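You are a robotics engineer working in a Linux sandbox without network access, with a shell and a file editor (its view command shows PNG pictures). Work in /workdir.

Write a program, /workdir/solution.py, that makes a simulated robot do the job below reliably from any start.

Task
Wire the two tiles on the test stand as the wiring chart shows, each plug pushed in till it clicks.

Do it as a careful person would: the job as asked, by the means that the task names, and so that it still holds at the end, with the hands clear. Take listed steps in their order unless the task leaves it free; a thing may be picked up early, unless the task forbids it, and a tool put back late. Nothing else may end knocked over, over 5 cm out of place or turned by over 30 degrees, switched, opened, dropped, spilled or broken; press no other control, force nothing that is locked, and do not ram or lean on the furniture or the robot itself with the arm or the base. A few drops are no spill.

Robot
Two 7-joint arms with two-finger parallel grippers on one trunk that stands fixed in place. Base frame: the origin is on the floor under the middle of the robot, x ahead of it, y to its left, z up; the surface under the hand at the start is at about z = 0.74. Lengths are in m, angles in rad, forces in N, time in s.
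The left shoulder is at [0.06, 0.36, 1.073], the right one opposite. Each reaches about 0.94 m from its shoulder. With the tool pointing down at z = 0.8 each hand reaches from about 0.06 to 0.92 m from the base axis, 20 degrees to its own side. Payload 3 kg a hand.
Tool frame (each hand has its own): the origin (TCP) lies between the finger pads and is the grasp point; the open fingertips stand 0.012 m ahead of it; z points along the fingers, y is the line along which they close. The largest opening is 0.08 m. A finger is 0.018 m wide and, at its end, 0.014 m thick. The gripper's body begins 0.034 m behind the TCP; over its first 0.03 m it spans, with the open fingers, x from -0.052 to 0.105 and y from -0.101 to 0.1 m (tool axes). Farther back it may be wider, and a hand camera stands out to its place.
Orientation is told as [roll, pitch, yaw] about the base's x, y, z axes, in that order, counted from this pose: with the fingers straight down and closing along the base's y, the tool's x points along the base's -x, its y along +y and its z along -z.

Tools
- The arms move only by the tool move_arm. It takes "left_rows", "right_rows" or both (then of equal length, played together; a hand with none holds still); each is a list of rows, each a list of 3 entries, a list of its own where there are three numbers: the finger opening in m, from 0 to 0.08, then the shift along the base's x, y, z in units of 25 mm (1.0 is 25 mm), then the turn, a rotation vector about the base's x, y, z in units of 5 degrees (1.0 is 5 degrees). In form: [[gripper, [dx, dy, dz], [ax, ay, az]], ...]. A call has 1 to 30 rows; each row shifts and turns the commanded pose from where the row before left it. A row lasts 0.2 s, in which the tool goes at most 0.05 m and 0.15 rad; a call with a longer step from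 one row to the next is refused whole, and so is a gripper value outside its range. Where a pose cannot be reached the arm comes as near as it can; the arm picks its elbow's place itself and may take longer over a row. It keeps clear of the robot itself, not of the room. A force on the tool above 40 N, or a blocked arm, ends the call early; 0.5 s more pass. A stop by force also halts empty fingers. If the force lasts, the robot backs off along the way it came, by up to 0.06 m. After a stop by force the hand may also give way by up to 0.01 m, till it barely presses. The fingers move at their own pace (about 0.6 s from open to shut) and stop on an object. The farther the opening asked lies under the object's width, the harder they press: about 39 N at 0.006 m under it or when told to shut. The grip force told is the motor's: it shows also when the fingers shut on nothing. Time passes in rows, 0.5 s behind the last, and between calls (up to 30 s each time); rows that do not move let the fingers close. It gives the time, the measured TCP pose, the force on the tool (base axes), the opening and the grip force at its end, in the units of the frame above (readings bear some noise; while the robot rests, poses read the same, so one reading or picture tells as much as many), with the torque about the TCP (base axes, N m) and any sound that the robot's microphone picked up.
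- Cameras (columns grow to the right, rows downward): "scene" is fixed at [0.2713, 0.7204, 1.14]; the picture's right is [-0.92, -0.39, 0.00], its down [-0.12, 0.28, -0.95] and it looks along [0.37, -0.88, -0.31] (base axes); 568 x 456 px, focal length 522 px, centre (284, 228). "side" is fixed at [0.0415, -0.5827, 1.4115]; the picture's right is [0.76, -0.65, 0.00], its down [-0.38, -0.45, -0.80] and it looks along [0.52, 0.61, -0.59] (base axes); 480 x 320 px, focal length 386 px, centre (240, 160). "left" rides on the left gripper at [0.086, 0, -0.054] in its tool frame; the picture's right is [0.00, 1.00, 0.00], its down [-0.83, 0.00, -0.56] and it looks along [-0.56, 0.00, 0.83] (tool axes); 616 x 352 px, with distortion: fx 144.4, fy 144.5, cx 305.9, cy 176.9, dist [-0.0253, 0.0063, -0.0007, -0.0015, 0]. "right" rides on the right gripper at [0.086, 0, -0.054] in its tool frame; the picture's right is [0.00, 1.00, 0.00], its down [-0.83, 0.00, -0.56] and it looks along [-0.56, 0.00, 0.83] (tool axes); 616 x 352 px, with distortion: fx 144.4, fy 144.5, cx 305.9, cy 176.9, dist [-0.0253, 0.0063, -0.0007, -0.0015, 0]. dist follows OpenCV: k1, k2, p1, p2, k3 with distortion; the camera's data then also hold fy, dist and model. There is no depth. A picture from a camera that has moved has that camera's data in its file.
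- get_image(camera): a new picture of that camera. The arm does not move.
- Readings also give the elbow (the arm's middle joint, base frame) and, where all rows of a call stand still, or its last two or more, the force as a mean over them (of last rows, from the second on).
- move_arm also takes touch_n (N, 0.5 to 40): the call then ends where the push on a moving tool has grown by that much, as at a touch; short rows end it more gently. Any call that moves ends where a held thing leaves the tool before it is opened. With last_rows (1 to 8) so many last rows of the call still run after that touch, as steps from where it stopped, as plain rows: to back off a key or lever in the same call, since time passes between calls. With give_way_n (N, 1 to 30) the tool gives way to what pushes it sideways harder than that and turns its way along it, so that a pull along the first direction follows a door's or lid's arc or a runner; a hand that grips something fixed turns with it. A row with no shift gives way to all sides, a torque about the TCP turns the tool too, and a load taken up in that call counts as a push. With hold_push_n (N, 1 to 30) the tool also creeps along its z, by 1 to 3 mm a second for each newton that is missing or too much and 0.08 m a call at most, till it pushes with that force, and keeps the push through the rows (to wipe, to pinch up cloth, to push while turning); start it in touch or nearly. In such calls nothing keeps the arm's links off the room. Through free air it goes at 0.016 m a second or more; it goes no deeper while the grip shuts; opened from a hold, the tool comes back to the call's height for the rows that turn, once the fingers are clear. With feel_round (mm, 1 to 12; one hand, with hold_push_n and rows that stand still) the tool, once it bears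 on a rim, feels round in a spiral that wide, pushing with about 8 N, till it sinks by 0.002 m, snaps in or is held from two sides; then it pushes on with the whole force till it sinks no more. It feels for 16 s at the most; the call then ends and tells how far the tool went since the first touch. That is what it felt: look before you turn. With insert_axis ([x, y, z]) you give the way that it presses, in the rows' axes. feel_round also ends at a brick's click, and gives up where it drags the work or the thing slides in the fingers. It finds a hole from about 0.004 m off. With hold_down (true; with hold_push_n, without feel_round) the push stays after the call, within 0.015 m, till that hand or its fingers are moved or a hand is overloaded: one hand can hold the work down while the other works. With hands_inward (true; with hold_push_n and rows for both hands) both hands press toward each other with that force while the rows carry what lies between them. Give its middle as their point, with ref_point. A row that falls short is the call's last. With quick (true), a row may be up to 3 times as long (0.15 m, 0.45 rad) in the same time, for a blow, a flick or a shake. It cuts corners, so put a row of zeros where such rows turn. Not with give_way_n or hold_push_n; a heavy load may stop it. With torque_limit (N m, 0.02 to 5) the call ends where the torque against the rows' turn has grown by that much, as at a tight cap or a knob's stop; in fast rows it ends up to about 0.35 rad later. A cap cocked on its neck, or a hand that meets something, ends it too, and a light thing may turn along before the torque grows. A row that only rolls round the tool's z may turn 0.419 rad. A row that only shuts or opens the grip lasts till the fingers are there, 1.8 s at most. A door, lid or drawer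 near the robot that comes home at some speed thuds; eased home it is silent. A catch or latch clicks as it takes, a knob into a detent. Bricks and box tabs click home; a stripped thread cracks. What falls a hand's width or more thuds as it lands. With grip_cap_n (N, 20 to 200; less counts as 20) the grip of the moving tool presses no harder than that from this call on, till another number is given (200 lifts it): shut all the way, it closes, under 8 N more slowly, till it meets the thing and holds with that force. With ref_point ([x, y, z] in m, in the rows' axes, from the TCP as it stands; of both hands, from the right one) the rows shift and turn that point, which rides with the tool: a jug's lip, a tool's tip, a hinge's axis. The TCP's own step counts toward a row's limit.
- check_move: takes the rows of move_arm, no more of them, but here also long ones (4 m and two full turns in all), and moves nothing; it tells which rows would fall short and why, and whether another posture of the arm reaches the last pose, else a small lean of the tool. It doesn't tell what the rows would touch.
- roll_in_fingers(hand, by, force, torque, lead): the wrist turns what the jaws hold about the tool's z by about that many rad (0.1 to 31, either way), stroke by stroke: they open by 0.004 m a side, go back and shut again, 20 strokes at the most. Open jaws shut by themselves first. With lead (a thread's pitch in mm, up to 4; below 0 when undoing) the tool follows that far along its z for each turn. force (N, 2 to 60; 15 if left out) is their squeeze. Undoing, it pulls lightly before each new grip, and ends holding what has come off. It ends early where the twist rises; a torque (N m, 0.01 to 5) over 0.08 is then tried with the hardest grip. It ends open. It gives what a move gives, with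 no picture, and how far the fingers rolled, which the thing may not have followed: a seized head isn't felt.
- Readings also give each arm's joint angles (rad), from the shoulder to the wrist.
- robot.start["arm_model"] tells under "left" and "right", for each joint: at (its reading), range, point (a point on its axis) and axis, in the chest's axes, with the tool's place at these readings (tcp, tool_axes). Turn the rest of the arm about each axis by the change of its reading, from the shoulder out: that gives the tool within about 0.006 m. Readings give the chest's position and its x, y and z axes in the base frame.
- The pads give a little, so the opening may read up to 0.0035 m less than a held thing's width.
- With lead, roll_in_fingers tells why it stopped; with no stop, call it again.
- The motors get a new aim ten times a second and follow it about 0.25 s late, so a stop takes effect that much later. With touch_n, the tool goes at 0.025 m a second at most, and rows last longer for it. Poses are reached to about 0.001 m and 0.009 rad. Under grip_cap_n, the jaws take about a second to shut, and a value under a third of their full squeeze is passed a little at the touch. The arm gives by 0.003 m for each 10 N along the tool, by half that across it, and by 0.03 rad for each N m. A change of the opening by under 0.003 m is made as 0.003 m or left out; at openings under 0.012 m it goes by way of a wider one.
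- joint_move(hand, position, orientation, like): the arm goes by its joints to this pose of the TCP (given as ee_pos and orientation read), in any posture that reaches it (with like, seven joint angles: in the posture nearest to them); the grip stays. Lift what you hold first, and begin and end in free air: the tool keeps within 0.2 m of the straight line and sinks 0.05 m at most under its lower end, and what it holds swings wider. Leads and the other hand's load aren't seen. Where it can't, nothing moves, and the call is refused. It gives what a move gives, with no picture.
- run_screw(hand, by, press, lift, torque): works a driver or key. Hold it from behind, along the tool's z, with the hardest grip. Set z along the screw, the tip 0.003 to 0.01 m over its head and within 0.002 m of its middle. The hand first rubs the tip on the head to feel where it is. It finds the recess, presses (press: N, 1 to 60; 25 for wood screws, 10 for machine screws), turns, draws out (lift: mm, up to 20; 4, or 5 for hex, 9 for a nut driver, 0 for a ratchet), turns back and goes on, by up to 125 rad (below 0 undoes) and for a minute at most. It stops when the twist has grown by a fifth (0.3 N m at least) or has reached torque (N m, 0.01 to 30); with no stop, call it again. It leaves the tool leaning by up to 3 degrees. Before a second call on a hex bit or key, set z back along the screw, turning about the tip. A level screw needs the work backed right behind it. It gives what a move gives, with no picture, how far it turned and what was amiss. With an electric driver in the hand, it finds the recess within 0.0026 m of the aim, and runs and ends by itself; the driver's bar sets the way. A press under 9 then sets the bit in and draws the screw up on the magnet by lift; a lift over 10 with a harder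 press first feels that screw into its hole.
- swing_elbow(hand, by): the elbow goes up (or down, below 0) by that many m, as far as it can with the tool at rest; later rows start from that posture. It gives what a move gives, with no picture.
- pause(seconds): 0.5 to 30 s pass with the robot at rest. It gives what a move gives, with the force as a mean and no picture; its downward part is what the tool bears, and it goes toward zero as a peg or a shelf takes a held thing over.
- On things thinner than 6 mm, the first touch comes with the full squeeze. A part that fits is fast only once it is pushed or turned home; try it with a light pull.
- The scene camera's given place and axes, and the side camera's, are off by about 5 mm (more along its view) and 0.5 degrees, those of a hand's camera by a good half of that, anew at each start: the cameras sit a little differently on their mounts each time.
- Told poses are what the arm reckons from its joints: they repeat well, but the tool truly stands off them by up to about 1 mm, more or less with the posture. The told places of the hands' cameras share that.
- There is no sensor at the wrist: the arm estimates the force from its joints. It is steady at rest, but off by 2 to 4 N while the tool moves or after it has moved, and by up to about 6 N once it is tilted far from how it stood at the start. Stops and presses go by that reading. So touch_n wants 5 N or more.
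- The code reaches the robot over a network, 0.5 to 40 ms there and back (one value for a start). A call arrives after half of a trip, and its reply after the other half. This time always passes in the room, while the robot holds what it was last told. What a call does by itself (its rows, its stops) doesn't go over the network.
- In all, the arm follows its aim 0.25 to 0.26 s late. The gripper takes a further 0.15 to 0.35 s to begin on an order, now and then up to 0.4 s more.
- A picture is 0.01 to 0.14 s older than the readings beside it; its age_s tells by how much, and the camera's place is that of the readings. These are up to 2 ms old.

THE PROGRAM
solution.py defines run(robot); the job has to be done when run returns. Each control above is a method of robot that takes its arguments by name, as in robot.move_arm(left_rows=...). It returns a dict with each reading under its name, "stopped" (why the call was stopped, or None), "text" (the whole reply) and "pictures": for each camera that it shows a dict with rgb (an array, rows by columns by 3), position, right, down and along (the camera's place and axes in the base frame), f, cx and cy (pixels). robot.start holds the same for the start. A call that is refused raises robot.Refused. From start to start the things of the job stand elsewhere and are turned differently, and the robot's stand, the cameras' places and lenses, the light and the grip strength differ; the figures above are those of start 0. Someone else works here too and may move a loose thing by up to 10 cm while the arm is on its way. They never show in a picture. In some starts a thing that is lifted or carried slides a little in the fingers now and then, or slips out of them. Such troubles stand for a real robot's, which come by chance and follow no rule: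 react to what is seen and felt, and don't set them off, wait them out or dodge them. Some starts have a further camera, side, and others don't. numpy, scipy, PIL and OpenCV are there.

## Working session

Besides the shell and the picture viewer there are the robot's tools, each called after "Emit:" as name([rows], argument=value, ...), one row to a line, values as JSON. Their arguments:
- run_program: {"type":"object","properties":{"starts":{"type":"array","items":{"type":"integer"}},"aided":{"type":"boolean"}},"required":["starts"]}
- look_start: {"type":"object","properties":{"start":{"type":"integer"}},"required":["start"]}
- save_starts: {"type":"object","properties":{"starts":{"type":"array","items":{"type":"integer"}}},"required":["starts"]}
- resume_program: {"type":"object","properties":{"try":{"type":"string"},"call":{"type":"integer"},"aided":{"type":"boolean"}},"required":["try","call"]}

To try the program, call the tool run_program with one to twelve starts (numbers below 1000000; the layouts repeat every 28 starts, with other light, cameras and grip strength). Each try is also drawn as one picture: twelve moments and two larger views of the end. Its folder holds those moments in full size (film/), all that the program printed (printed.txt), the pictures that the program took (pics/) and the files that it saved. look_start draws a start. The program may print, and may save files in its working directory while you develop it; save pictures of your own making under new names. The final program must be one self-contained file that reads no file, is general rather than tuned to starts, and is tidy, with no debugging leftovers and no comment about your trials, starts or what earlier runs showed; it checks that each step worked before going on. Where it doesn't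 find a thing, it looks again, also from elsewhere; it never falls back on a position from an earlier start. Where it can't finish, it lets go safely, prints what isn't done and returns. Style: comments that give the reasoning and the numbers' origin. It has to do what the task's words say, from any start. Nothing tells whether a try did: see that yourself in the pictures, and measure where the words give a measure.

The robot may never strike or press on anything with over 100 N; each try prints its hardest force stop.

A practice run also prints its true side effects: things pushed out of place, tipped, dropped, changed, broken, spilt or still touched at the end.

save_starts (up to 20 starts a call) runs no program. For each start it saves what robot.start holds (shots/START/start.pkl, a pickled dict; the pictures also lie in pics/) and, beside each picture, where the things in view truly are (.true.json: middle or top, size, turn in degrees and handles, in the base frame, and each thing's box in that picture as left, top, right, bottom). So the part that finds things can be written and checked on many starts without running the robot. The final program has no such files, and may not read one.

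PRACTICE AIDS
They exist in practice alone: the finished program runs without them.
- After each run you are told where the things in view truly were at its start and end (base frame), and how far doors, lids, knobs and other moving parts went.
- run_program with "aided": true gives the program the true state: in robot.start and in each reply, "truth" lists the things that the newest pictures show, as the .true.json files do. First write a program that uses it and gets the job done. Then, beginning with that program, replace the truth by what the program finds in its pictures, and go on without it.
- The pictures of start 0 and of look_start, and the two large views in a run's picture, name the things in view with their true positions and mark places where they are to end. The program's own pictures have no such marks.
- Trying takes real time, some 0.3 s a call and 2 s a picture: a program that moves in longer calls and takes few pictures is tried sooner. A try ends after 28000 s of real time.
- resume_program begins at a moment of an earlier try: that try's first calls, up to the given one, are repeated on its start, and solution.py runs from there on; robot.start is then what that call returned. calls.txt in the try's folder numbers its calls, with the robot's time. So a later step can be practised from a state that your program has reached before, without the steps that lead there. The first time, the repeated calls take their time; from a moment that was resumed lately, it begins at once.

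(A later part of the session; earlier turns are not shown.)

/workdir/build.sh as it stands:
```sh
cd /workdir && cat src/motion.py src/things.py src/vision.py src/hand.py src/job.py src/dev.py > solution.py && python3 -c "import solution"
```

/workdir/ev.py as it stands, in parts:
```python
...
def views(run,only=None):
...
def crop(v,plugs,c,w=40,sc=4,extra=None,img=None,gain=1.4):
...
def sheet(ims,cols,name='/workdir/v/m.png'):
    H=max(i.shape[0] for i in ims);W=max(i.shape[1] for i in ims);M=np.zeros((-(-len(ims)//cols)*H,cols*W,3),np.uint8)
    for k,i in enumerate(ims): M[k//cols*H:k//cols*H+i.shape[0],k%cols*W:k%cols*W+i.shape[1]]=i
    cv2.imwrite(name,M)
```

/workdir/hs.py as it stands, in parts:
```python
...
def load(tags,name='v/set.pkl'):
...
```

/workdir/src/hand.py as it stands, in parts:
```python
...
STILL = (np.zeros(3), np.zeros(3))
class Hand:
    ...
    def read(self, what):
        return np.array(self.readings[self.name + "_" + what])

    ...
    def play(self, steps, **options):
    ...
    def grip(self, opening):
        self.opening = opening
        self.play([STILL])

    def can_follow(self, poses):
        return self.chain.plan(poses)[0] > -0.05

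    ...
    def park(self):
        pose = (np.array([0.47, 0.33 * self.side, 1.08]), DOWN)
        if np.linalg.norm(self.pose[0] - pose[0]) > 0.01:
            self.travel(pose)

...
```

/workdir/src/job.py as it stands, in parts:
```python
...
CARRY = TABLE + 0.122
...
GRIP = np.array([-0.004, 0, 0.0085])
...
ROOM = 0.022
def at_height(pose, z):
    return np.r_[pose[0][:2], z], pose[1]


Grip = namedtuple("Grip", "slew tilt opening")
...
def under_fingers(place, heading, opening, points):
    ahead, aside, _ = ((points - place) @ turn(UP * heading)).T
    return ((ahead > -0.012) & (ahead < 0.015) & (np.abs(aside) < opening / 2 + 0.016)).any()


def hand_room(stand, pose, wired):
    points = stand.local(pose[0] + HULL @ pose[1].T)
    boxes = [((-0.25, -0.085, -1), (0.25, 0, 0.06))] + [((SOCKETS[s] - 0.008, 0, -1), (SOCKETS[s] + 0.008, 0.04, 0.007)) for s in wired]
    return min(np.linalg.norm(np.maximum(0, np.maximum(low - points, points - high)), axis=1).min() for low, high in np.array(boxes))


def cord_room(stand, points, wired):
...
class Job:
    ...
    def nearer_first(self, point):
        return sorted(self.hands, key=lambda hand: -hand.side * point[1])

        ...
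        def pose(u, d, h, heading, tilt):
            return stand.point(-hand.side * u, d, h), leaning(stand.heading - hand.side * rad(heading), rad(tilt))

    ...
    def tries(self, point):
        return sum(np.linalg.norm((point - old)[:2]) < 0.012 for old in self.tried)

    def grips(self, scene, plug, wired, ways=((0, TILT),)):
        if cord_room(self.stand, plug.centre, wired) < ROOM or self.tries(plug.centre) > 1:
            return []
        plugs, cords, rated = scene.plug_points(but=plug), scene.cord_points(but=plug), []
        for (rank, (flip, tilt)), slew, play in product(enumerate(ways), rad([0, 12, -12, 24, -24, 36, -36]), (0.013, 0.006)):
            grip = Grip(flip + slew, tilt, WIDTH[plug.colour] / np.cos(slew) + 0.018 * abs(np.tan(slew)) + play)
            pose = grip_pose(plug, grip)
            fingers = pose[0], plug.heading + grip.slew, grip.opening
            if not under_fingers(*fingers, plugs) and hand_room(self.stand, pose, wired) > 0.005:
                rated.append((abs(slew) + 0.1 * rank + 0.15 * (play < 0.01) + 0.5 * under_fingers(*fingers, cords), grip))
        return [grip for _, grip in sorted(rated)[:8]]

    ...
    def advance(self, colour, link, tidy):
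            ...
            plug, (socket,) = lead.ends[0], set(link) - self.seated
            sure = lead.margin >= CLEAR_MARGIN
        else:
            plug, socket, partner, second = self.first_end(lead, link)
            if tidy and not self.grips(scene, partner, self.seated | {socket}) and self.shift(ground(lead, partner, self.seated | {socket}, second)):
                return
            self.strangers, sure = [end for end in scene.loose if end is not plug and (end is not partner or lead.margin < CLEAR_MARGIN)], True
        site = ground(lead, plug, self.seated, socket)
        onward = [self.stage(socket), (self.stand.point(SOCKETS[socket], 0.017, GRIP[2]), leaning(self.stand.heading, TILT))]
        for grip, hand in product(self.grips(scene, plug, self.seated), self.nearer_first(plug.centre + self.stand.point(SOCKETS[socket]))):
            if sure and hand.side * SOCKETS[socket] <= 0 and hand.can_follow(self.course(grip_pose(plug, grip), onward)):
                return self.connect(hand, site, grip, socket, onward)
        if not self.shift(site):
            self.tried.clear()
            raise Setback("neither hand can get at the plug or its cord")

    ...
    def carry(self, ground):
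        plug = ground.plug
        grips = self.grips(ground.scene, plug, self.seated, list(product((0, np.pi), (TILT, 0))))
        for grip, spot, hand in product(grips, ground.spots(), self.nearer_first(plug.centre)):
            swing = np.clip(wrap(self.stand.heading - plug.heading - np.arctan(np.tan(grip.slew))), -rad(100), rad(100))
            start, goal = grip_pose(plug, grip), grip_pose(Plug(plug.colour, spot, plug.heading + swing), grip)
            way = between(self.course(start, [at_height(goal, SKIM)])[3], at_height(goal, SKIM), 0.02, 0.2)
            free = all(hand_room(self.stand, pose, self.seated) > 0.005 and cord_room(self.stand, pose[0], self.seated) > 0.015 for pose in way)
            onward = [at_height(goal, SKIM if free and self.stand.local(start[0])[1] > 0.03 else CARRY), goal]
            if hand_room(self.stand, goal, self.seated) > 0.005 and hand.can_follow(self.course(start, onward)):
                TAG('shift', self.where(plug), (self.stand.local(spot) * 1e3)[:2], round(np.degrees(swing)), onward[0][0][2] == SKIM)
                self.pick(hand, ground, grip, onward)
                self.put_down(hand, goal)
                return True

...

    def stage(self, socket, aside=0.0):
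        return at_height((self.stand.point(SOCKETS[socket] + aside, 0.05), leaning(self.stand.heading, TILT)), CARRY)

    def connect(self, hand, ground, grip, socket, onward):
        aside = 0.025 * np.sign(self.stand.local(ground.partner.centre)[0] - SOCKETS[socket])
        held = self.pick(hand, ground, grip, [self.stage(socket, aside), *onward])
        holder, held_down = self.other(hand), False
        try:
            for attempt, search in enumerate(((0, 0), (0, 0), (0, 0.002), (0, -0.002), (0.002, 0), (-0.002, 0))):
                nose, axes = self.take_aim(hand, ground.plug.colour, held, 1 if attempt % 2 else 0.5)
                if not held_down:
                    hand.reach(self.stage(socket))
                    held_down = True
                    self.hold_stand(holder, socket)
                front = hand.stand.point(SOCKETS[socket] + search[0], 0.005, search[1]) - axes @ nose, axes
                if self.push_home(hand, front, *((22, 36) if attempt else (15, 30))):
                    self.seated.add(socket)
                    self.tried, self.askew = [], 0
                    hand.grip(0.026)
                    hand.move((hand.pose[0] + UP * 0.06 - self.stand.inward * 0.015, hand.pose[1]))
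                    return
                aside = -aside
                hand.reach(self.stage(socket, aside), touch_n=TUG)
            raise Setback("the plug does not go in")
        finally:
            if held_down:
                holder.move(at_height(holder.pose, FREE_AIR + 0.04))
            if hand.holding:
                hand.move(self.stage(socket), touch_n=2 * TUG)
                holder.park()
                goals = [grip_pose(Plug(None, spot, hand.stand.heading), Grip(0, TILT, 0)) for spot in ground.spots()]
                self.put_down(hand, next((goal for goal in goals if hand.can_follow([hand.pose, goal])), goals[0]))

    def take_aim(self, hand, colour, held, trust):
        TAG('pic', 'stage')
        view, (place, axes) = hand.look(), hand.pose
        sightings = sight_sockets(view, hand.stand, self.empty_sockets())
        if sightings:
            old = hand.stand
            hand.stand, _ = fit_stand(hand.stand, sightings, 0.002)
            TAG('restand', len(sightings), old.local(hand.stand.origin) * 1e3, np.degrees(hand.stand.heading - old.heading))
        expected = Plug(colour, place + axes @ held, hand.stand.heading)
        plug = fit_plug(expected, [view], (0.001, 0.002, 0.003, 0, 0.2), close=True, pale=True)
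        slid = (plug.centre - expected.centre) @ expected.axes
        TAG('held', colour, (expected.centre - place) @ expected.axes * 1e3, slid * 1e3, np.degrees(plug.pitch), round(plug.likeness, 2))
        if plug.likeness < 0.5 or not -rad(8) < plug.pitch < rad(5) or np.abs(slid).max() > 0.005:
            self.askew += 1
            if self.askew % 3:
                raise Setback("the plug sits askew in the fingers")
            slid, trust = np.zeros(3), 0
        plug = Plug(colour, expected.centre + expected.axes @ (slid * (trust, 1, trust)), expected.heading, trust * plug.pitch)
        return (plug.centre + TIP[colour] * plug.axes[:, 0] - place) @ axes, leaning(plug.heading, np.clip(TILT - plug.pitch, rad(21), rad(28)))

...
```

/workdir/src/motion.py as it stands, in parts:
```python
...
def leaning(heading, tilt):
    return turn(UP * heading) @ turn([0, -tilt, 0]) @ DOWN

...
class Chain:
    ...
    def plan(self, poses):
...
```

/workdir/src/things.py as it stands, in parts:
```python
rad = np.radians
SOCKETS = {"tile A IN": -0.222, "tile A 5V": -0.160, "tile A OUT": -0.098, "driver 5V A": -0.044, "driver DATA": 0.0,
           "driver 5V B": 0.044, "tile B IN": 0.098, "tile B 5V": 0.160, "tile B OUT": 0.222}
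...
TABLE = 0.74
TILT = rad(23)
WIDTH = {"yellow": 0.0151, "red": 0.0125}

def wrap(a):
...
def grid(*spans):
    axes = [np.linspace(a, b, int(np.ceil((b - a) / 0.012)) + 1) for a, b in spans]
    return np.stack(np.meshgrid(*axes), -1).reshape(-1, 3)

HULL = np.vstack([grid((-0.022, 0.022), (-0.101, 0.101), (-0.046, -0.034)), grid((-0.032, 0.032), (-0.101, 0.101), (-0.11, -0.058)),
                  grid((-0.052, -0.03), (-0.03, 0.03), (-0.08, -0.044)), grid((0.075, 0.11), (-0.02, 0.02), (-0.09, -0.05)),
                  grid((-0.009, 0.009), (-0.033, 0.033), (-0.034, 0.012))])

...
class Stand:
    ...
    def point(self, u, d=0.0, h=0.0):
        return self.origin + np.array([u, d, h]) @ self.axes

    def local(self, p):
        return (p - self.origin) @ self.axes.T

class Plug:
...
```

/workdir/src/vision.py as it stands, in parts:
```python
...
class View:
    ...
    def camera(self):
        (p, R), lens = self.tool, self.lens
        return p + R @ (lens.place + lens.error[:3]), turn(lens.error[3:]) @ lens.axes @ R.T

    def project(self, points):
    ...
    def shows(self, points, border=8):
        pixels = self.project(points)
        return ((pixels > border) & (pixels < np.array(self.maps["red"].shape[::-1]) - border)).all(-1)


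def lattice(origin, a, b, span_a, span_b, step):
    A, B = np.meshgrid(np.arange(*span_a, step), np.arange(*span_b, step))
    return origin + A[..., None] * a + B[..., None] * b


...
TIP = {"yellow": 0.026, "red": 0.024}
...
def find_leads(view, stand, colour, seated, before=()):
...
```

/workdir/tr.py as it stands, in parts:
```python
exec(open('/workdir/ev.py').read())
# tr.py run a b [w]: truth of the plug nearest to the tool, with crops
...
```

```bash
cd /workdir; export OMP_NUM_THREADS=1; cat > tp.py <<'E'
import pickle,sys,numpy as np
np.set_printoptions(precision=1,suppress=True,linewidth=220)
# truth of the held plug in the true stand frame at each call
L=[(n,k,x) for n,k,x in pickle.load(open(sys.argv[1]+'/log.pkl','rb'))[1:] if n!='tag']; h=sys.argv[4]; S=None
for i,(n,k,x) in enumerate(L,1):
    if h+'_ee_pos' in x: R=x
    for t in x.get('truth',[]):
        if t['name']=='tile test stand': S=t
    if int(sys.argv[2])<=i<=int(sys.argv[3]) and n!='get_image':
        p=np.array(R[h+'_ee_pos']); T=[t for t in x.get('truth',[]) if t['name'].endswith('plug')]
        t=min(T,key=lambda t:np.linalg.norm(np.array(t['centre'])-p))
        print(i,p*1e3,np.degrees(R[h+'_orientation']),np.array(R[h+'_force']).round(),'plug',np.array(t['centre'])*1e3,t['yaw'],t['tilt'],'stand',np.array(S['centre'])*1e3,S['yaw'],S['tilt'],x.get('heard',''))
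E
python3 tp.py runs/018_start26 242 258 left; python3 tp.py runs/018_start26 327 336 left; python3 tp.py runs/018_start25 255 267 left;  python3 tp.py runs/018_start25 304 312 left
```

```text
242 [724.4 118.4 812.7] [  0.4 -23.4  -5.5] [ 0. -1.  2.] plug [729. 118. 802.] -95.0 90 stand [797.  67. 801.] -95.0 0 
244 [729.3 118.5 812.2] [  0.4 -23.4  -5.5] [ 0. -2.  2.] plug [734. 118. 801.] -95.0 90 stand [797.  67. 801.] -95.0 0 
245 [732.2 117.5 812.8] [  0.4 -23.3  -5.5] [-6. -2.  3.] plug [737. 117. 802.] -95.0 91 stand [797.  67. 801.] -95.0 0 
246 [733.8 117.3 812.7] [  0.4 -23.2  -5.5] [-9. -1.  4.] plug [738. 117. 802.] -95.0 91 stand [797.  67. 801.] -95.0 0 
247 [734.7 117.2 812.3] [  0.4 -23.1  -5.4] [-12.  -1.   4.] plug [739. 117. 801.] -95.0 92 stand [797.  67. 801.] -95.0 0 
248 [735.8 117.2 811.7] [  0.5 -22.9  -5.5] [-14.   0.   3.] plug [739. 117. 801.] -95.0 93 stand [797.  67. 801.] -95.0 0 
249 [736.4 117.1 811.4] [  0.5 -22.9  -5.6] [-15.   0.   3.] plug [739. 117. 800.] -95.0 94 stand [797.  67. 801.] -95.0 0 
250 [737.5 116.8 811.2] [  0.5 -22.7  -5.6] [-19.   1.   4.] plug [739. 117. 800.] -95.0 95 stand [797.  67. 801.] -95.0 0 
251 [738.7 116.9 811. ] [  0.6 -22.6  -5.6] [-22.   3.   4.] plug [739. 117. 800.] -95.0 95 stand [797.  67. 801.] -95.0 0 
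252 [740.  116.8 810.9] [  0.6 -22.5  -5.5] [-24.   4.   5.] plug [740. 116. 800.] -95.0 95 stand [797.  67. 801.] -95.0 0 
253 [741.6 116.5 810.8] [  0.6 -22.4  -5.5] [-26.   4.   5.] plug [740. 116. 800.] -95.0 96 stand [797.  67. 801.] -95.0 0 
254 [743.  116.5 810.5] [  0.6 -22.4  -5.5] [-26.   4.   5.] plug [740. 116. 800.] -95.0 95 stand [797.  67. 801.] -95.0 0 
255 [744.6 116.3 810.7] [  0.7 -22.3  -5.6] [-29.   4.   5.] plug [740. 116. 800.] -95.0 95 stand [797.  67. 801.] -95.0 0 
256 [745.  116.3 810.5] [  0.7 -22.2  -5.5] [-33.   5.   6.] plug [740. 116. 800.] -95.0 95 stand [797.  67. 801.] -95.0 0 
257 [744.9 116.4 810.4] [  0.4 -23.   -5.5] [-2. -3. -2.] plug [740. 116. 800.] -95.0 96 stand [797.  67. 801.] -95.0 0 
258 [721.2 118.5 814.7] [ -0.5 -23.4  -4.3] [-1. -0.  1.] plug [716. 119. 804.] -94.0 94 stand [797.  67. 801.] -95.0 0 
327 [723.9 117.6 810.7] [ -0.4 -23.3  -4.6] [ 0. -1.  3.] plug [729. 117. 802.] -95.0 90 stand [797.  67. 801.] -95.0 0 
329 [728.8 117.7 810.5] [ -0.4 -23.3  -4.6] [-0. -1.  3.] plug [734. 117. 802.] -95.0 90 stand [797.  67. 801.] -95.0 0 
330 [732.1 117.3 810.8] [ -0.4 -23.   -4.5] [-6.  1.  2.] plug [737. 116. 802.] -95.0 89 stand [797.  67. 801.] -95.0 0 
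331 [733.1 117.  811. ] [ -0.4 -23.   -4.6] [-9.  0.  3.] plug [738. 116. 802.] -95.0 89 stand [797.  67. 801.] -95.0 0 
332 [734.  116.9 810.8] [ -0.4 -22.9  -4.5] [-14.   2.   4.] plug [739. 116. 802.] -95.0 89 stand [797.  67. 801.] -95.0 0 
333 [734.6 116.9 811. ] [ -0.4 -22.9  -4.5] [-17.   3.   6.] plug [740. 116. 802.] -95.0 89 stand [797.  67. 801.] -95.0 0 
334 [737.  116.6 810.7] [ -0.4 -22.9  -4.5] [-16.   3.   6.] plug [742. 116. 802.] -95.0 89 stand [797.  67. 801.] -95.0 0 
335 [738.8 116.6 810.9] [ -0.4 -22.9  -4.5] [-16.   3.   6.] plug [744. 116. 802.] -95.0 89 stand [797.  67. 801.] -95.0 0 snap
336 [738.8 116.7 810.8] [ -0.4 -23.1  -4.5] [-3.  0.  2.] plug [744. 116. 802.] -95.0 89 stand [797.  67. 801.] -95.0 0 
255 [740.6 124.6 810.7] [  0.2 -22.5   4.8] [-1. -1. -0.] plug [744. 125. 801.] -85.0 90 stand [827. -29. 801.] -86.0 0 
257 [746.  125.7 810.3] [  0.2 -22.5   4.8] [-1. -1. -0.] plug [749. 126. 800.] -85.0 94 stand [827. -29. 801.] -86.0 0 
258 [747.8 125.6 809.9] [  0.3 -22.3   4.9] [-7. -0.  1.] plug [752. 126. 800.] -85.0 94 stand [827. -29. 801.] -86.0 0 
259 [749.  125.6 810.3] [  0.3 -22.2   4.9] [-10.   0.   2.] plug [752. 126. 800.] -85.0 94 stand [827. -29. 801.] -86.0 0 
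260 [749.5 125.6 810.2] [  0.4 -22.1   4.9] [-14.   1.   2.] plug [753. 126. 800.] -85.0 94 stand [827. -29. 801.] -86.0 0 
261 [750.4 125.7 810.1] [  0.4 -21.9   4.9] [-20.   2.   4.] plug [754. 126. 800.] -85.0 94 stand [827. -29. 801.] -86.0 0 
262 [750.7 125.7 809.8] [  0.4 -21.8   4.9] [-23.   2.   4.] plug [754. 126. 800.] -85.0 95 stand [827. -29. 801.] -86.0 0 
263 [751.3 125.8 809.4] [  0.5 -21.5   4.8] [-27.   1.   3.] plug [754. 126. 800.] -85.0 96 stand [827. -29. 801.] -86.0 0 
264 [751.9 125.6 808.9] [  0.5 -21.4   4.9] [-31.   2.   4.] plug [754. 126. 800.] -85.0 97 stand [827. -29. 801.] -86.0 0 
265 [753.1 125.9 808.5] [  0.6 -21.3   4.8] [-34.   3.   4.] plug [754. 126. 799.] -85.0 97 stand [827. -29. 801.] -86.0 0 
266 [753.  126.  808.3] [  0.3 -21.9   4.8] [-3. -1. -4.] plug [754. 126. 799.] -85.0 98 stand [827. -29. 801.] -86.0 0 
267 [738.1 124.5 813.7] [ -0.5 -23.4   4.7] [ 0. -2. -0.] plug [739. 124. 804.] -86.0 96 stand [827. -29. 801.] -86.0 0 
305 [745.5 125.3 811.8] [ -0.2 -22.    4.9] [ 0. -1. -1.] plug [749. 126. 802.] 95.0 90 stand [827. -29. 801.] -86.0 0 
306 [748.1 125.4 811.6] [ -0.1 -21.8   4.9] [-8.  0.  3.] plug [752. 126. 802.] 95.0 90 stand [827. -29. 801.] -86.0 0 
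307 [748.9 125.8 811.7] [ -0.1 -21.8   5. ] [-11.   0.   3.] plug [752. 126. 802.] 95.0 90 stand [827. -29. 801.] -86.0 0 
308 [749.6 125.8 811.7] [ -0.1 -21.7   4.9] [-15.   0.   4.] plug [753. 126. 802.] 95.0 90 stand [827. -29. 801.] -86.0 0 
309 [750.6 125.7 811.6] [  0.  -21.6   4.9] [-19.   1.   4.] plug [754. 126. 802.] 95.0 90 stand [827. -29. 801.] -86.0 0 
310 [753.  125.8 811.5] [  0.  -21.6   4.9] [-18.   2.   6.] plug [756. 126. 802.] 95.0 90 stand [827. -29. 801.] -86.0 0 
311 [754.4 126.1 811.6] [  0.  -21.6   4.9] [-17.   2.   5.] plug [758. 126. 802.] 95.0 90 stand [827. -29. 801.] -86.0 0 snap
312 [754.5 126.2 811.4] [ -0.1 -21.9   4.9] [-5.  0.  2.] plug [758. 126. 802.] 96.0 90 stand [827. -29. 801.] -86.0 0 
```

```bash
cd /workdir; export OMP_NUM_THREADS=1; cat > first.py <<'E'
exec(open('/workdir/ev.py').read())
ims=[]
for r in sys.argv[1:]:
    V,S=views(r); v=[v for v in V if v.tag=='over'][0]; s=S[v.hand]
    P=lattice(s.point(0,0,-0.06),s.right,-s.inward,(-0.42,0.42),(-0.02,0.33),0.0016); px=v.project(P).astype(np.float32)
    im=cv2.remap(v.raw[:,:,::-1],px[...,0],px[...,1],cv2.INTER_CUBIC); im=np.clip(im*(190/np.percentile(im,85)),0,255).astype(np.uint8).copy()
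    cv2.putText(im,r[5:],(2,12),0,0.45,(255,0,255),1); ims.append(im)
sheet(ims,3)
E
python3 first.py runs/018_* runs/017_start{8,11,12,13,14,16} runs/016_*
```

```text
(no output)
```

View /workdir/v/m.png

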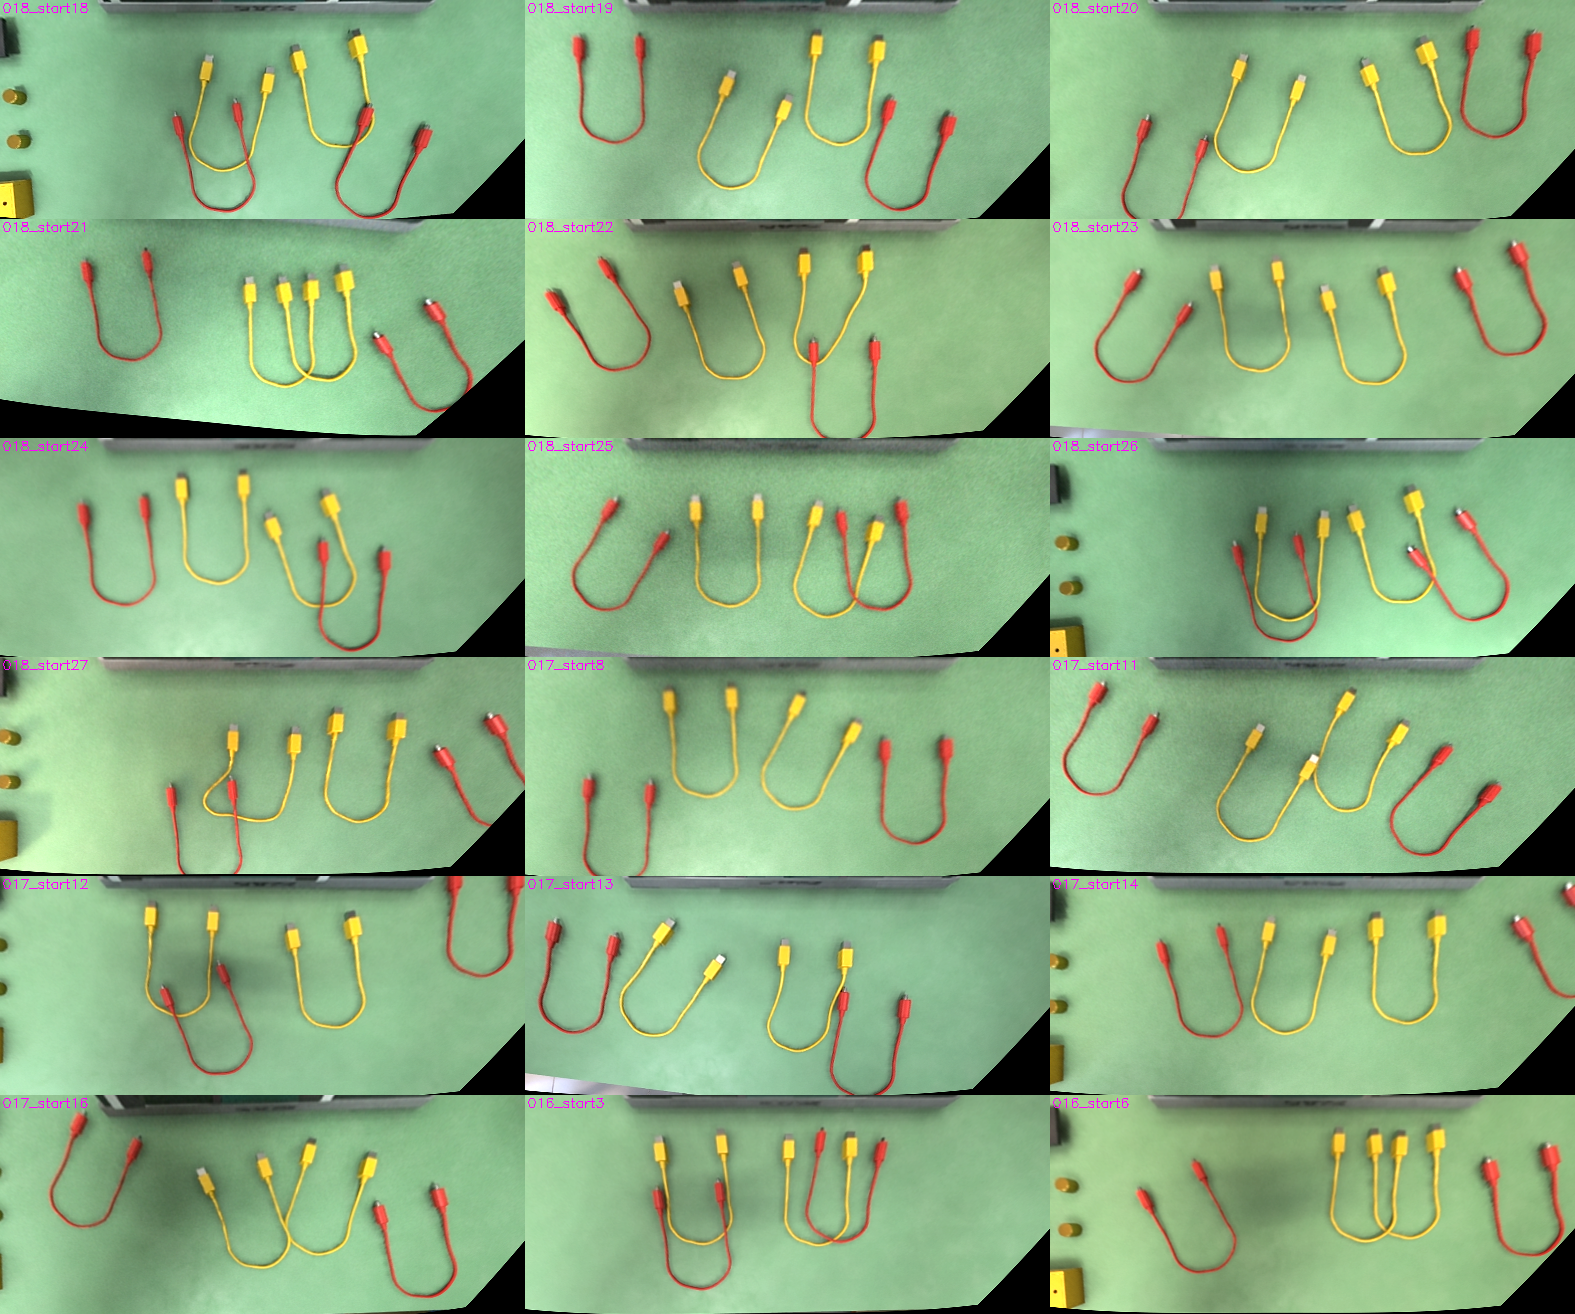

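```bash
cd /workdir; export OMP_NUM_THREADS=1; cat ev.py | head -40; cat > cr.py <<'E'
exec(open('/workdir/ev.py').read())
ims=[]
for r in sys.argv[1:]:
    V,S=views(r); v=[v for v in V if v.tag=='over'][0]; s=S[v.hand]
    leads=find_leads(v,s,'yellow',set())+find_leads(v,s,'red',set())
    for a,b in combinations(leads,2):
        D=np.linalg.norm(a.path[:,None]-b.path,axis=2); i,j=np.unravel_index(D.argmin(),D.shape)
        if D.min()<0.004:
            p=(a.path[i]+b.path[j])/2; print(r,a.ends[0].colour,b.ends[0].colour,i,j,len(a.path),len(b.path),s.local(p)*1e3)
            near=[w for w in V if w.i<v.i+12 and w.shows(p,10)]; w=min(near,key=lambda w:np.linalg.norm(w.camera()[0]-p))
            for x in (v,w):
                im=crop(x,[],p,14,7,gain=1.2); cv2.putText(im,r[10:]+' %d %.0f'%(x.i,1e3*np.linalg.norm(x.camera()[0]-p)),(2,12),0,0.45,(255,0,255),1); ims.append(im)
sheet(ims,8)
E
python3 cr.py runs/018_start{18,21,22,24,25,26,27} runs/017_start{12,16} runs/016_*
```

```text
import time,glob,sys,pickle
for f in('motion','things','vision','hand','job'): exec(open(f'/workdir/src/{f}.py').read())
np.set_printoptions(precision=1,suppress=True,linewidth=200)
def pose(r,h): return np.array(r[h+'_ee_pos']),Rotation.from_euler('xyz',r[h+'_orientation']).as_matrix()@DOWN
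def views(run,only=None):
    L=pickle.load(open(run+'/log.pkl','rb')); st=L[0][2]; last=st; out=[]; tag=None; call=0
    lens={h:Lens(st['pictures'][h],pose(st,h)) for h in('left','right')}; S={}; v=None
    for n,k,r in L[1:]:
        call+=n!='tag'
        if n=='tag':
            if k[0]=='pic': tag=k[1]; v=None
            elif k[0]=='cal': lens[k[1]].error=k[6]; S[k[1]]=Stand(k[4],k[5])
            elif v is not None: v.tags.append(k)
        elif n=='get_image' and (not only or tag in only):
            h=k['camera']; v=View(r['pictures'][h]['rgb'],lens[h],pose(last,h)); v.tag,v.hand,v.raw,v.i,v.tags=tag,h,r['pictures'][h]['rgb'],call,[]; v.leads=[]; v.stand=None; v.width=last[h+'_width']; v.run=run
            for t in r.get('truth',[]):
                if 'stand' in t['name']: sy=rad(t['yaw']+90); v.stand=Stand(np.array(t['centre'])-along(sy)*0.042+[0,0,0.001],sy)
                if t['name'].endswith('lead'): v.leads.append([])
                elif t['name'].endswith('plug') and v.leads:
                    y='data' in t['name']; p=Plug('yellow' if y else 'red',t['centre'],rad(t['yaw']+90),rad(t["tilt"]-90))
                    if tag in('stage','front') and np.linalg.norm(p.centre-v.tool[0])<0.03: p=Plug(p.colour,p.centre,np.arctan2(-v.tool[1][1,0],-v.tool[1][0,0]),p.pitch)
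                    p.centre=p.centre-p.axes[:,0]*0.001*y; v.leads[-1].append(p)
            v.plugs=sum(v.leads,[]); out.append(v)
        elif 'left_ee_pos' in r: last=r
    return out,S
def err(p,t):
    e=(p.centre-t.centre)@turn(UP*t.heading)*1e3
    return np.r_[e,np.degrees(wrap(p.heading-t.heading)),np.degrees(p.pitch-t.pitch)]
def crop(v,plugs,c,w=40,sc=4,extra=None,img=None,gain=1.4):
    u,r=v.project(c).round().astype(int); im=cv2.copyMakeBorder(v.raw[:,:,::-1] if img is None else np.dstack([(img*255/gain).astype(np.uint8)]*3),w*2,w*2,w*2,w*2,0)[max(0,r+w):r+3*w,max(0,u+w):u+3*w]
    im=cv2.resize(np.clip(im*float(gain),0,255).astype(np.uint8),(2*w*sc,2*w*sc),interpolation=cv2.INTER_CUBIC)
    for p,col in plugs:
        for at,edges in SOLIDS[p.colour][:2]:
            sg=np.array(np.meshgrid(*[[-1,1]]*len(edges))).reshape(len(edges),-1).T
            P=p.centre+p.axes[:,0]*at+sg@edges@p.axes.T
            q=((v.project(P)-[u-w,r-w]+0.5)*sc-0.5).round().astype(np.int32); cv2.polylines(im,[cv2.convexHull(q)],True,col,1)
    cv2.putText(im,f'{v.tag} {v.i} {extra or ""}',(2,10),0,0.4,(255,255,255),1)
    return im
def sheet(ims,cols,name='/workdir/v/m.png'):
    H=max(i.shape[0] for i in ims);W=max(i.shape[1] for i in ims);M=np.zeros((-(-len(ims)//cols)*H,cols*W,3),np.uint8)
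runs/018_start18 yellow red 41 9 62 62 [-24.9 232.2 -59.6]
runs/018_start18 yellow red 28 58 62 63 [146.9 207.3 -59.6]
runs/018_start21 yellow yellow 21 37 62 61 [ 71.9 228.  -60.1]
runs/018_start24 yellow red 34 48 62 61 [ 93.1 247.3 -59.9]
runs/018_start25 yellow red 44 40 62 62 [108.7 236.3 -60.8]
runs/018_start26 yellow red 20 15 62 62 [  2.5 251.9 -60.1]
runs/017_start12 yellow red 29 60 62 62 [-142.8  200.3  -59.7]
runs/017_start16 yellow yellow 20 16 63 62 [ 39.2 200.4 -60.3]
runs/016_start3 yellow red 35 31 62 63 [ 71.3 212.4 -61.2]
runs/016_start3 yellow red 38 7 62 62 [-100.4  198.8  -61.2]
runs/016_start6 yellow yellow 23 21 62 62 [120.3 196.7 -60.6]
```

View /workdir/v/m.png

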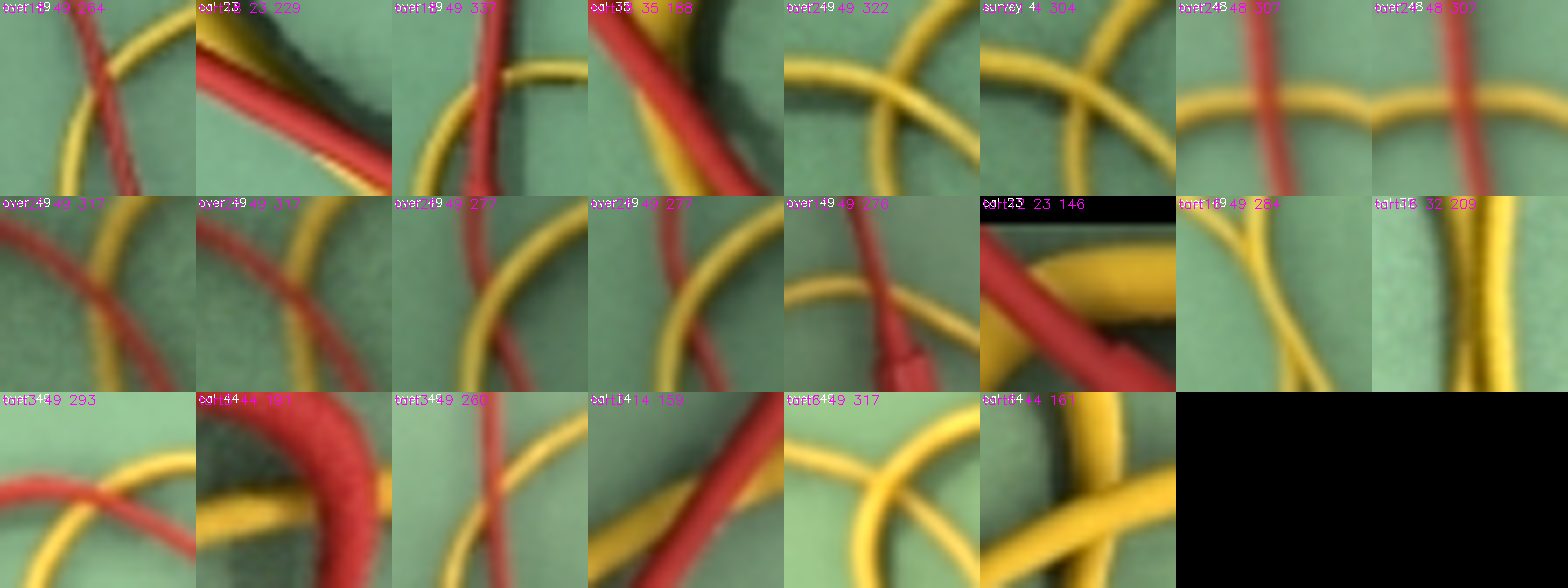

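```bash
cd /workdir; export OMP_NUM_THREADS=1; cat > st2.py <<'E'
import pickle,sys,re,numpy as np
LK={'tile A IN':(-222,0),'tile A OUT':(-98,98),'tile A 5V':(-160,-44),'driver 5V B':(44,160)}
P=lambda s:np.array([float(x) for x in re.findall(r'-?\d+',s)])
rows=[]
for r in sys.argv[1:]:
    T=[k for n,k,x in pickle.load(open(r+'/log.pkl','rb')) if n=='tag']; cur={}
    for k in T:
        if k[0]=='lead': link=k[1]; e=[P(s) for s in k[2]]; c=cur.setdefault(link,dict(n=0,ev='',pre=''))
        if k[0]=='lead' and c['n']==1 and 'sock' not in c: c['sock']=e[1][0]; c['after']=e[0]
        if k[0]=='pick': pk=P(k[2])
        if k[0] in('SETBACK','shift','drag','rake') and cur: c['ev' if c['n'] else 'pre']+=k[0][0]
        if k[0]=='push' and k[1]:
            c['n']+=1
            if c['n']==1: e.sort(key=lambda p:np.linalg.norm(p[:2]-pk[:2])); c['first'],c['partner']=e
    for link,c in cur.items():
        if 'sock' in c:
            crossed=(c['first'][0]>c['partner'][0])!=(abs(c['sock']-LK[link][1])<5)
            span=np.hypot(c['partner'][0]-c['sock'],c['partner'][1]-16)
            rows.append((crossed,span,'%s %s %-11s span %3.0f partner %s -> %s  pre[%s] post[%s]'%('X' if crossed else ' ',r[5:].replace('start',''),link,span,c['partner'].astype(int),c['after'].astype(int),c['pre'],c['ev'][:20]),c['ev']))
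for x in sorted(rows):
    if x[0] or x[1]>200 or x[3]: print(x[2])
print(len(rows),sum(x[0] for x in rows))
E
python3 st2.py runs/015_start{1,2,4,5} runs/016_* runs/017_* runs/018_*
```

```text
  017_14 tile A IN   span  92 partner [-71  75 -12] -> [-69  71   6]  pre[s] post[S]
  017_8 tile A OUT  span 115 partner [ 20 100 -13] -> [24 92 20]  pre[] post[Sd]
  016_3 tile A IN   span 122 partner [-107   58  -14] -> [-123   54   -1]  pre[ssS] post[Ss]
  017_16 tile A IN   span 137 partner [-95 115  23] -> [-95 112  33]  pre[s] post[SS]
  017_13 tile A OUT  span 143 partner [ -8 112  -3] -> [ -5 106  34]  pre[] post[Sd]
  016_3 tile A OUT  span 145 partner [ -1 122  -4] -> [ -3 114  30]  pre[sd] post[Ss]
  017_12 tile A 5V   span 152 partner [-65 135  -9] -> [-66 131 -42]  pre[] post[d]
  018_26 tile A 5V   span 176 partner [-180  127   -5] -> [-175  118   50]  pre[Sddd] post[r]
  018_18 tile A 5V   span 192 partner [-27 155  52] -> [-39 141 -53]  pre[d] post[d]
  018_22 tile A OUT  span 195 partner [-55 137  25] -> [-53 129  50]  pre[s] post[Ssrd]
X 018_26 tile A OUT  span  91 partner [157  85  18] -> [162  82  13]  pre[] post[]
X 018_20 tile A OUT  span  96 partner [179  67  21] -> [176  64  -5]  pre[] post[]
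X 016_6 tile A OUT  span 101 partner [191  56   3] -> [190  54 -11]  pre[] post[]
X 017_17 tile A IN   span 106 partner [ 82  83 -15] -> [ 81  83 -20]  pre[] post[]
X 017_16 tile A OUT  span 106 partner [163 100 -18] -> [163  99 -23]  pre[] post[]
X 017_14 tile A OUT  span 107 partner [193  65   1] -> [192  62 -15]  pre[] post[]
X 017_14 tile A 5V   span 118 partner [-236  106    5] -> [-237  104   19]  pre[] post[]
X 017_10 tile A OUT  span 127 partner [189 104  -5] -> [189 100 -27]  pre[] post[]
X 018_21 tile A 5V   span 131 partner [-277   74  -14] -> [-273   71   24]  pre[] post[]
X 017_16 tile A 5V   span 131 partner [-290   29  -22] -> [-285   27   17]  pre[] post[d]
X 018_27 tile A OUT  span 138 partner [210  97  -6] -> [207  95 -30]  pre[] post[]
X 015_1 tile A 5V   span 139 partner [-298   34  -11] -> [-295   32   20]  pre[] post[]
X 018_23 tile A 5V   span 140 partner [-284   80  -31] -> [-275   75   25]  pre[] post[]
X 017_15 tile A 5V   span 140 partner [-229  138    0] -> [-228  135   30]  pre[] post[]
X 018_21 tile A IN   span 141 partner [107 108   8] -> [109 104 -22]  pre[s] post[SsSsSdrdSdSSdSdSr]
X 017_8 driver 5V B span 142 partner [248 127   2] -> [249 123 -35]  pre[] post[]
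X 016_6 tile A IN   span 143 partner [134  66  -5] -> [133  63 -27]  pre[s] post[]
X 018_21 tile A OUT  span 145 partner [-187  130  -19] -> [-197  120   17]  pre[d] post[SSdSsSSSSSSSSSSSsSSS]
X 018_24 tile A 5V   span 152 partner [-283  105    4] -> [-281  100   34]  pre[] post[]
X 018_25 tile A 5V   span 155 partner [-290  100   41] -> [-280   92   88]  pre[S] post[sSsSrr]
X 018_21 driver 5V B span 155 partner [268 127  33] -> [262 118 -35]  pre[] post[]
X 017_10 tile A 5V   span 161 partner [-286  117   14] -> [-285  113   41]  pre[] post[]
X 017_9 tile A 5V   span 162 partner [-298  100  -31] -> [-289   93   34]  pre[] post[]
X 015_4 driver 5V B span 162 partner [249 151 -14] -> [250 147 -46]  pre[] post[]
X 018_23 driver 5V B span 167 partner [325  42  25] -> [321  38 -35]  pre[] post[]
X 016_6 tile A 5V   span 169 partner [-265  149   17] -> [-265  144   47]  pre[] post[S]
X 015_2 tile A 5V   span 170 partner [-290  125    9] -> [-287  120   45]  pre[] post[]
X 017_16 driver 5V B span 174 partner [276 146  16] -> [273 137 -46]  pre[] post[]
X 018_19 tile A 5V   span 174 partner [-329   59    1] -> [-327   57   38]  pre[] post[]
X 017_17 driver 5V B span 176 partner [291 134 -25] -> [293 132 -51]  pre[] post[]
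X 017_11 tile A 5V   span 182 partner [-340   40  -29] -> [-329   37   35]  pre[] post[sSs]
X 018_19 driver 5V B span 186 partner [249 179 -15] -> [250 172 -59]  pre[] post[]
X 015_5 tile A 5V   span 188 partner [-347   39   27] -> [-346   38   44]  pre[dd] post[]
X 018_20 driver 5V B span 190 partner [346  53  -4] -> [343  49 -44]  pre[] post[]
X 015_2 driver 5V B span 190 partner [349  32 -33] -> [349  32 -45]  pre[d] post[]
X 017_15 driver 5V B span 191 partner [282 163 -41] -> [284 162 -61]  pre[] post[]
X 015_5 driver 5V B span 193 partner [286 162  -9] -> [286 155 -63]  pre[] post[]
X 017_9 driver 5V B span 198 partner [280 174 -16] -> [283 170 -65]  pre[] post[]
X 017_7 tile A 5V   span 200 partner [-294  164   13] -> [-293  157   60]  pre[] post[]
X 018_20 tile A 5V   span 200 partner [-266  186  -18] -> [-262  173   61]  pre[] post[]
X 017_7 driver 5V B span 213 partner [330 145 -29] -> [330 141 -66]  pre[] post[]
X 017_13 tile A 5V   span 216 partner [-369   72  -12] -> [-361   66   53]  pre[] post[]
X 017_11 driver 5V B span 218 partner [276 200 -38] -> [279 197 -78]  pre[] post[]
X 018_27 driver 5V B span 219 partner [366  90  31] -> [355  81 -53]  pre[] post[]
X 015_4 tile A 5V   span 219 partner [-378   -9  -24] -> [-355   -1   45]  pre[] post[s]
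X 016_6 driver 5V B span 222 partner [372  81  13] -> [365  73 -58]  pre[] post[]
X 015_1 driver 5V B span 224 partner [310 182 -40] -> [312 178 -74]  pre[] post[]
X 018_22 tile A 5V   span 228 partner [-366  114   33] -> [-365  109   67]  pre[] post[]
X 017_8 tile A 5V   span 231 partner [-313  189   -4] -> [-309  177   74]  pre[] post[]
X 017_12 driver 5V B span 237 partner [396  -2   0] -> [364   8 -48]  pre[S] post[]
X 017_10 driver 5V B span 240 partner [396  61  -3] -> [380  59 -63]  pre[] post[]
X 017_14 driver 5V B span 250 partner [410  14  32] -> [363  30 -53]  pre[] post[]
108 52
```

```bash
cd /workdir; export OMP_NUM_THREADS=1; cat > jump.py <<'E'
import pickle,sys,numpy as np
for r in sys.argv[1:]:
    L=[(n,k,x) for n,k,x in pickle.load(open(r+'/log.pkl','rb')) if n!='tag']; prev=None; R=None
    for i,(n,k,x) in enumerate(L):
        if 'left_ee_pos' not in x: continue
        T=[(t['name'],np.array(t['centre'])) for t in x.get('truth',[])]
        high=lambda x:all(x[h+'_ee_pos'][2]>0.86 and not(0.002<x[h+'_width']<0.016) for h in('left','right'))
        if prev and high(x) and high(R) and [a for a,_ in T]==[a for a,_ in prev]:
            for (a,p),(b,q) in zip(T,prev):
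                if np.linalg.norm(p-q)>0.015: print(r[5:],i,n,a,q,p)
        prev,R=T,x
E
python3 jump.py runs/015_* runs/016_* runs/017_* runs/018_* | head -20; cp -r src old/src018
python3 - <<'E'
import re
s=open('/workdir/src/job.py').read()
def rep(a,b,n=1):
    global s
    assert s.count(a)==n,(a,s.count(a)); s=s.replace(a,b)
rep('''def hand_room(stand, pose, wired):''','''def under_camera(pose, points):
    local = (points - pose[0]) @ pose[1]
    return (pose[0][2] + (CAMERA @ pose[1][2]).min() < TABLE + 0.016) and ((local[:, 0] > 0.07) & (local[:, 0] < 0.12) & (np.abs(local[:, 1]) < 0.025)).any()


def hand_room(stand, pose, wired):''')
rep('''    def grips(self, scene, plug, wired, ways=((0, TILT),)):
        if cord_room(self.stand, plug.centre, wired) < ROOM or self.tries(plug.centre) > 1:''','''    def grips(self, scene, plug, wired, ways=((0, STEEP), (0, TILT)), tries=2):
        if cord_room(self.stand, plug.centre, wired) < ROOM or self.tries(plug.centre) >= tries:''')
rep('''if not under_fingers(*fingers, plugs) and hand_room''','''if not under_fingers(*fingers, plugs) and not (tilt > TILT and under_camera(pose, plugs)) and hand_room''')
rep('''list(product((0, np.pi), (TILT, 0))))''','''list(product((0, np.pi), (TILT, 0))), 3)''')
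rep('''        onward = [self.stage(socket), (self.stand.point(SOCKETS[socket], 0.017, GRIP[2]), leaning(self.stand.heading, TILT))]
        for grip, hand in product(self.grips(scene, plug, self.seated), self.nearer_first(plug.centre + self.stand.point(SOCKETS[socket]))):
''','''        for grip, hand in product(self.grips(scene, plug, self.seated), self.nearer_first(plug.centre + self.stand.point(SOCKETS[socket]))):
            onward = [self.stage(socket, grip), (self.stand.point(SOCKETS[socket], 0.017, GRIP[2]), leaning(self.stand.heading, grip.tilt))]
''')
rep('''    def stage(self, socket, aside=0.0):
        return at_height((self.stand.point(SOCKETS[socket] + aside, 0.05), leaning(self.stand.heading, TILT)), CARRY)''','''    def stage(self, socket, grip, aside=0.0):
        return at_height((self.stand.point(SOCKETS[socket] + aside, 0.05), leaning(self.stand.heading, grip.tilt)), CARRY)''')
rep('self.stage(socket, aside)','self.stage(socket, grip, aside)',2)
rep('self.stage(socket))','self.stage(socket, grip))')
rep('self.stage(socket), touch_n','self.stage(socket, grip), touch_n')
rep('Grip(0, TILT, 0))','Grip(0, grip.tilt, 0))')
rep('''held, 1 if attempt % 2 else 0.5)''','''held, grip.tilt, 1 if attempt % 2 else 0.5)''')
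rep('def take_aim(self, hand, colour, held, trust):','def take_aim(self, hand, colour, held, tilt, trust):')
rep('''        if plug.likeness < 0.5 or not -rad(8) < plug.pitch < rad(5) or np.abs(slid).max() > 0.005:''','''        if plug.likeness < 0.5 or not rad(18) < tilt - plug.pitch < rad(37) or np.abs(slid).max() > 0.005:''')
rep('''            slid, trust = np.zeros(3), 0
        plug = Plug(colour, expected.centre + expected.axes @ (slid * (trust, 1, trust)), expected.heading, trust * plug.pitch)
        return (plug.centre + TIP[colour] * plug.axes[:, 0] - place) @ axes, leaning(plug.heading, np.clip(TILT - plug.pitch, rad(21), rad(28)))''',
'''            trust = float(plug.likeness > 0.8)
        elif plug.pitch > rad(3) or abs(slid[2]) > 0.0025:
            trust = 1
        plug = Plug(colour, expected.centre + expected.axes @ (slid * (trust, 1, trust)), expected.heading, trust * plug.pitch)
        return (plug.centre + TIP[colour] * plug.axes[:, 0] - place) @ axes, leaning(plug.heading, np.clip(tilt - plug.pitch - rad(1), rad(21), rad(34)))''')
open('/workdir/src/job.py','w').write(s)
s=open('/workdir/src/things.py').read()
rep('TILT = rad(23)\n','TILT = rad(23)\nSTEEP = rad(27)\n')
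rep('''HULL = np.vstack(''','''CAMERA = grid((0.075, 0.11), (-0.02, 0.02), (-0.09, -0.05))
HULL = np.vstack(''')
rep('grid((0.075, 0.11), (-0.02, 0.02), (-0.09, -0.05)),\n','CAMERA,\n')
open('/workdir/src/things.py','w').write(s)
s=open('/workdir/src/hand.py').read()
rep('0.47, 0.33 * self.side, 1.08','0.47, 0.42 * self.side, 1.1')
rep('return self.chain.plan(poses)[0] > -0.05','return all(self.side * place[1] > -0.25 for place, _ in poses) and self.chain.plan(poses)[0] > -0.05')
rep('''        self.play([STILL])

    def can_follow''','''        if self.play([STILL])["stopped"]:
            self.play([STILL])

    def can_follow''')
open('/workdir/src/hand.py','w').write(s)
E
sh build.sh; ls shots | head -3; python3 - <<'E'
import cv2,numpy as np
a=cv2.imread('/workdir/start0/pics/000_scene.png'); b=cv2.imread('/workdir/start0/pics/000_side.png')
M=np.zeros((456,568+480,3),np.uint8); M[:,:568]=a[:456,:568]; M[:320,568:]=b[:320,:480]; cv2.imwrite('/workdir/v/m.png',M)
E
```

```text
015_start1 147 joint_move thumb nut [0.59  0.418 0.747] [0.52  0.418 0.747]
015_start1 147 joint_move thumb nut [0.52  0.418 0.747] [0.59  0.418 0.747]
015_start1 205 joint_move thumb nut [0.59  0.418 0.747] [0.52  0.418 0.747]
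015_start1 205 joint_move thumb nut [0.52  0.418 0.747] [0.59  0.418 0.747]
015_start2 318 joint_move thumb nut [0.54  0.468 0.747] [0.47  0.468 0.747]
015_start2 318 joint_move thumb nut [0.47  0.468 0.747] [0.54  0.468 0.747]
015_start2 407 joint_move thumb nut [0.54  0.468 0.747] [0.47  0.468 0.747]
015_start2 407 joint_move thumb nut [0.47  0.468 0.747] [0.54  0.468 0.747]
015_start3 314 move_arm data plug [ 0.721 -0.038  0.859] [ 0.721 -0.063  0.86 ]
015_start3 335 move_arm data plug [ 0.722 -0.039  0.86 ] [ 0.722 -0.062  0.86 ]
015_start3 356 move_arm data plug [ 0.722 -0.038  0.859] [ 0.721 -0.062  0.859]
015_start3 385 move_arm data plug [ 0.716 -0.087  0.859] [ 0.716 -0.063  0.86 ]
015_start3 407 move_arm data plug [ 0.72  -0.038  0.862] [ 0.719 -0.062  0.861]
015_start3 428 move_arm data plug [ 0.722 -0.038  0.859] [ 0.72  -0.062  0.859]
015_start3 460 move_arm data plug [ 0.715 -0.087  0.861] [ 0.715 -0.063  0.861]
015_start3 482 move_arm data plug [ 0.719 -0.038  0.859] [ 0.718 -0.062  0.859]
015_start3 503 move_arm data plug [ 0.721 -0.037  0.859] [ 0.721 -0.063  0.859]
015_start3 535 move_arm data plug [ 0.715 -0.087  0.86 ] [ 0.716 -0.063  0.861]
015_start6 583 joint_move thumb nut [0.64  0.468 0.747] [0.57  0.468 0.747]
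015_start6 583 joint_move thumb nut [0.57  0.468 0.747] [0.64  0.468 0.747]
0
1
10
```

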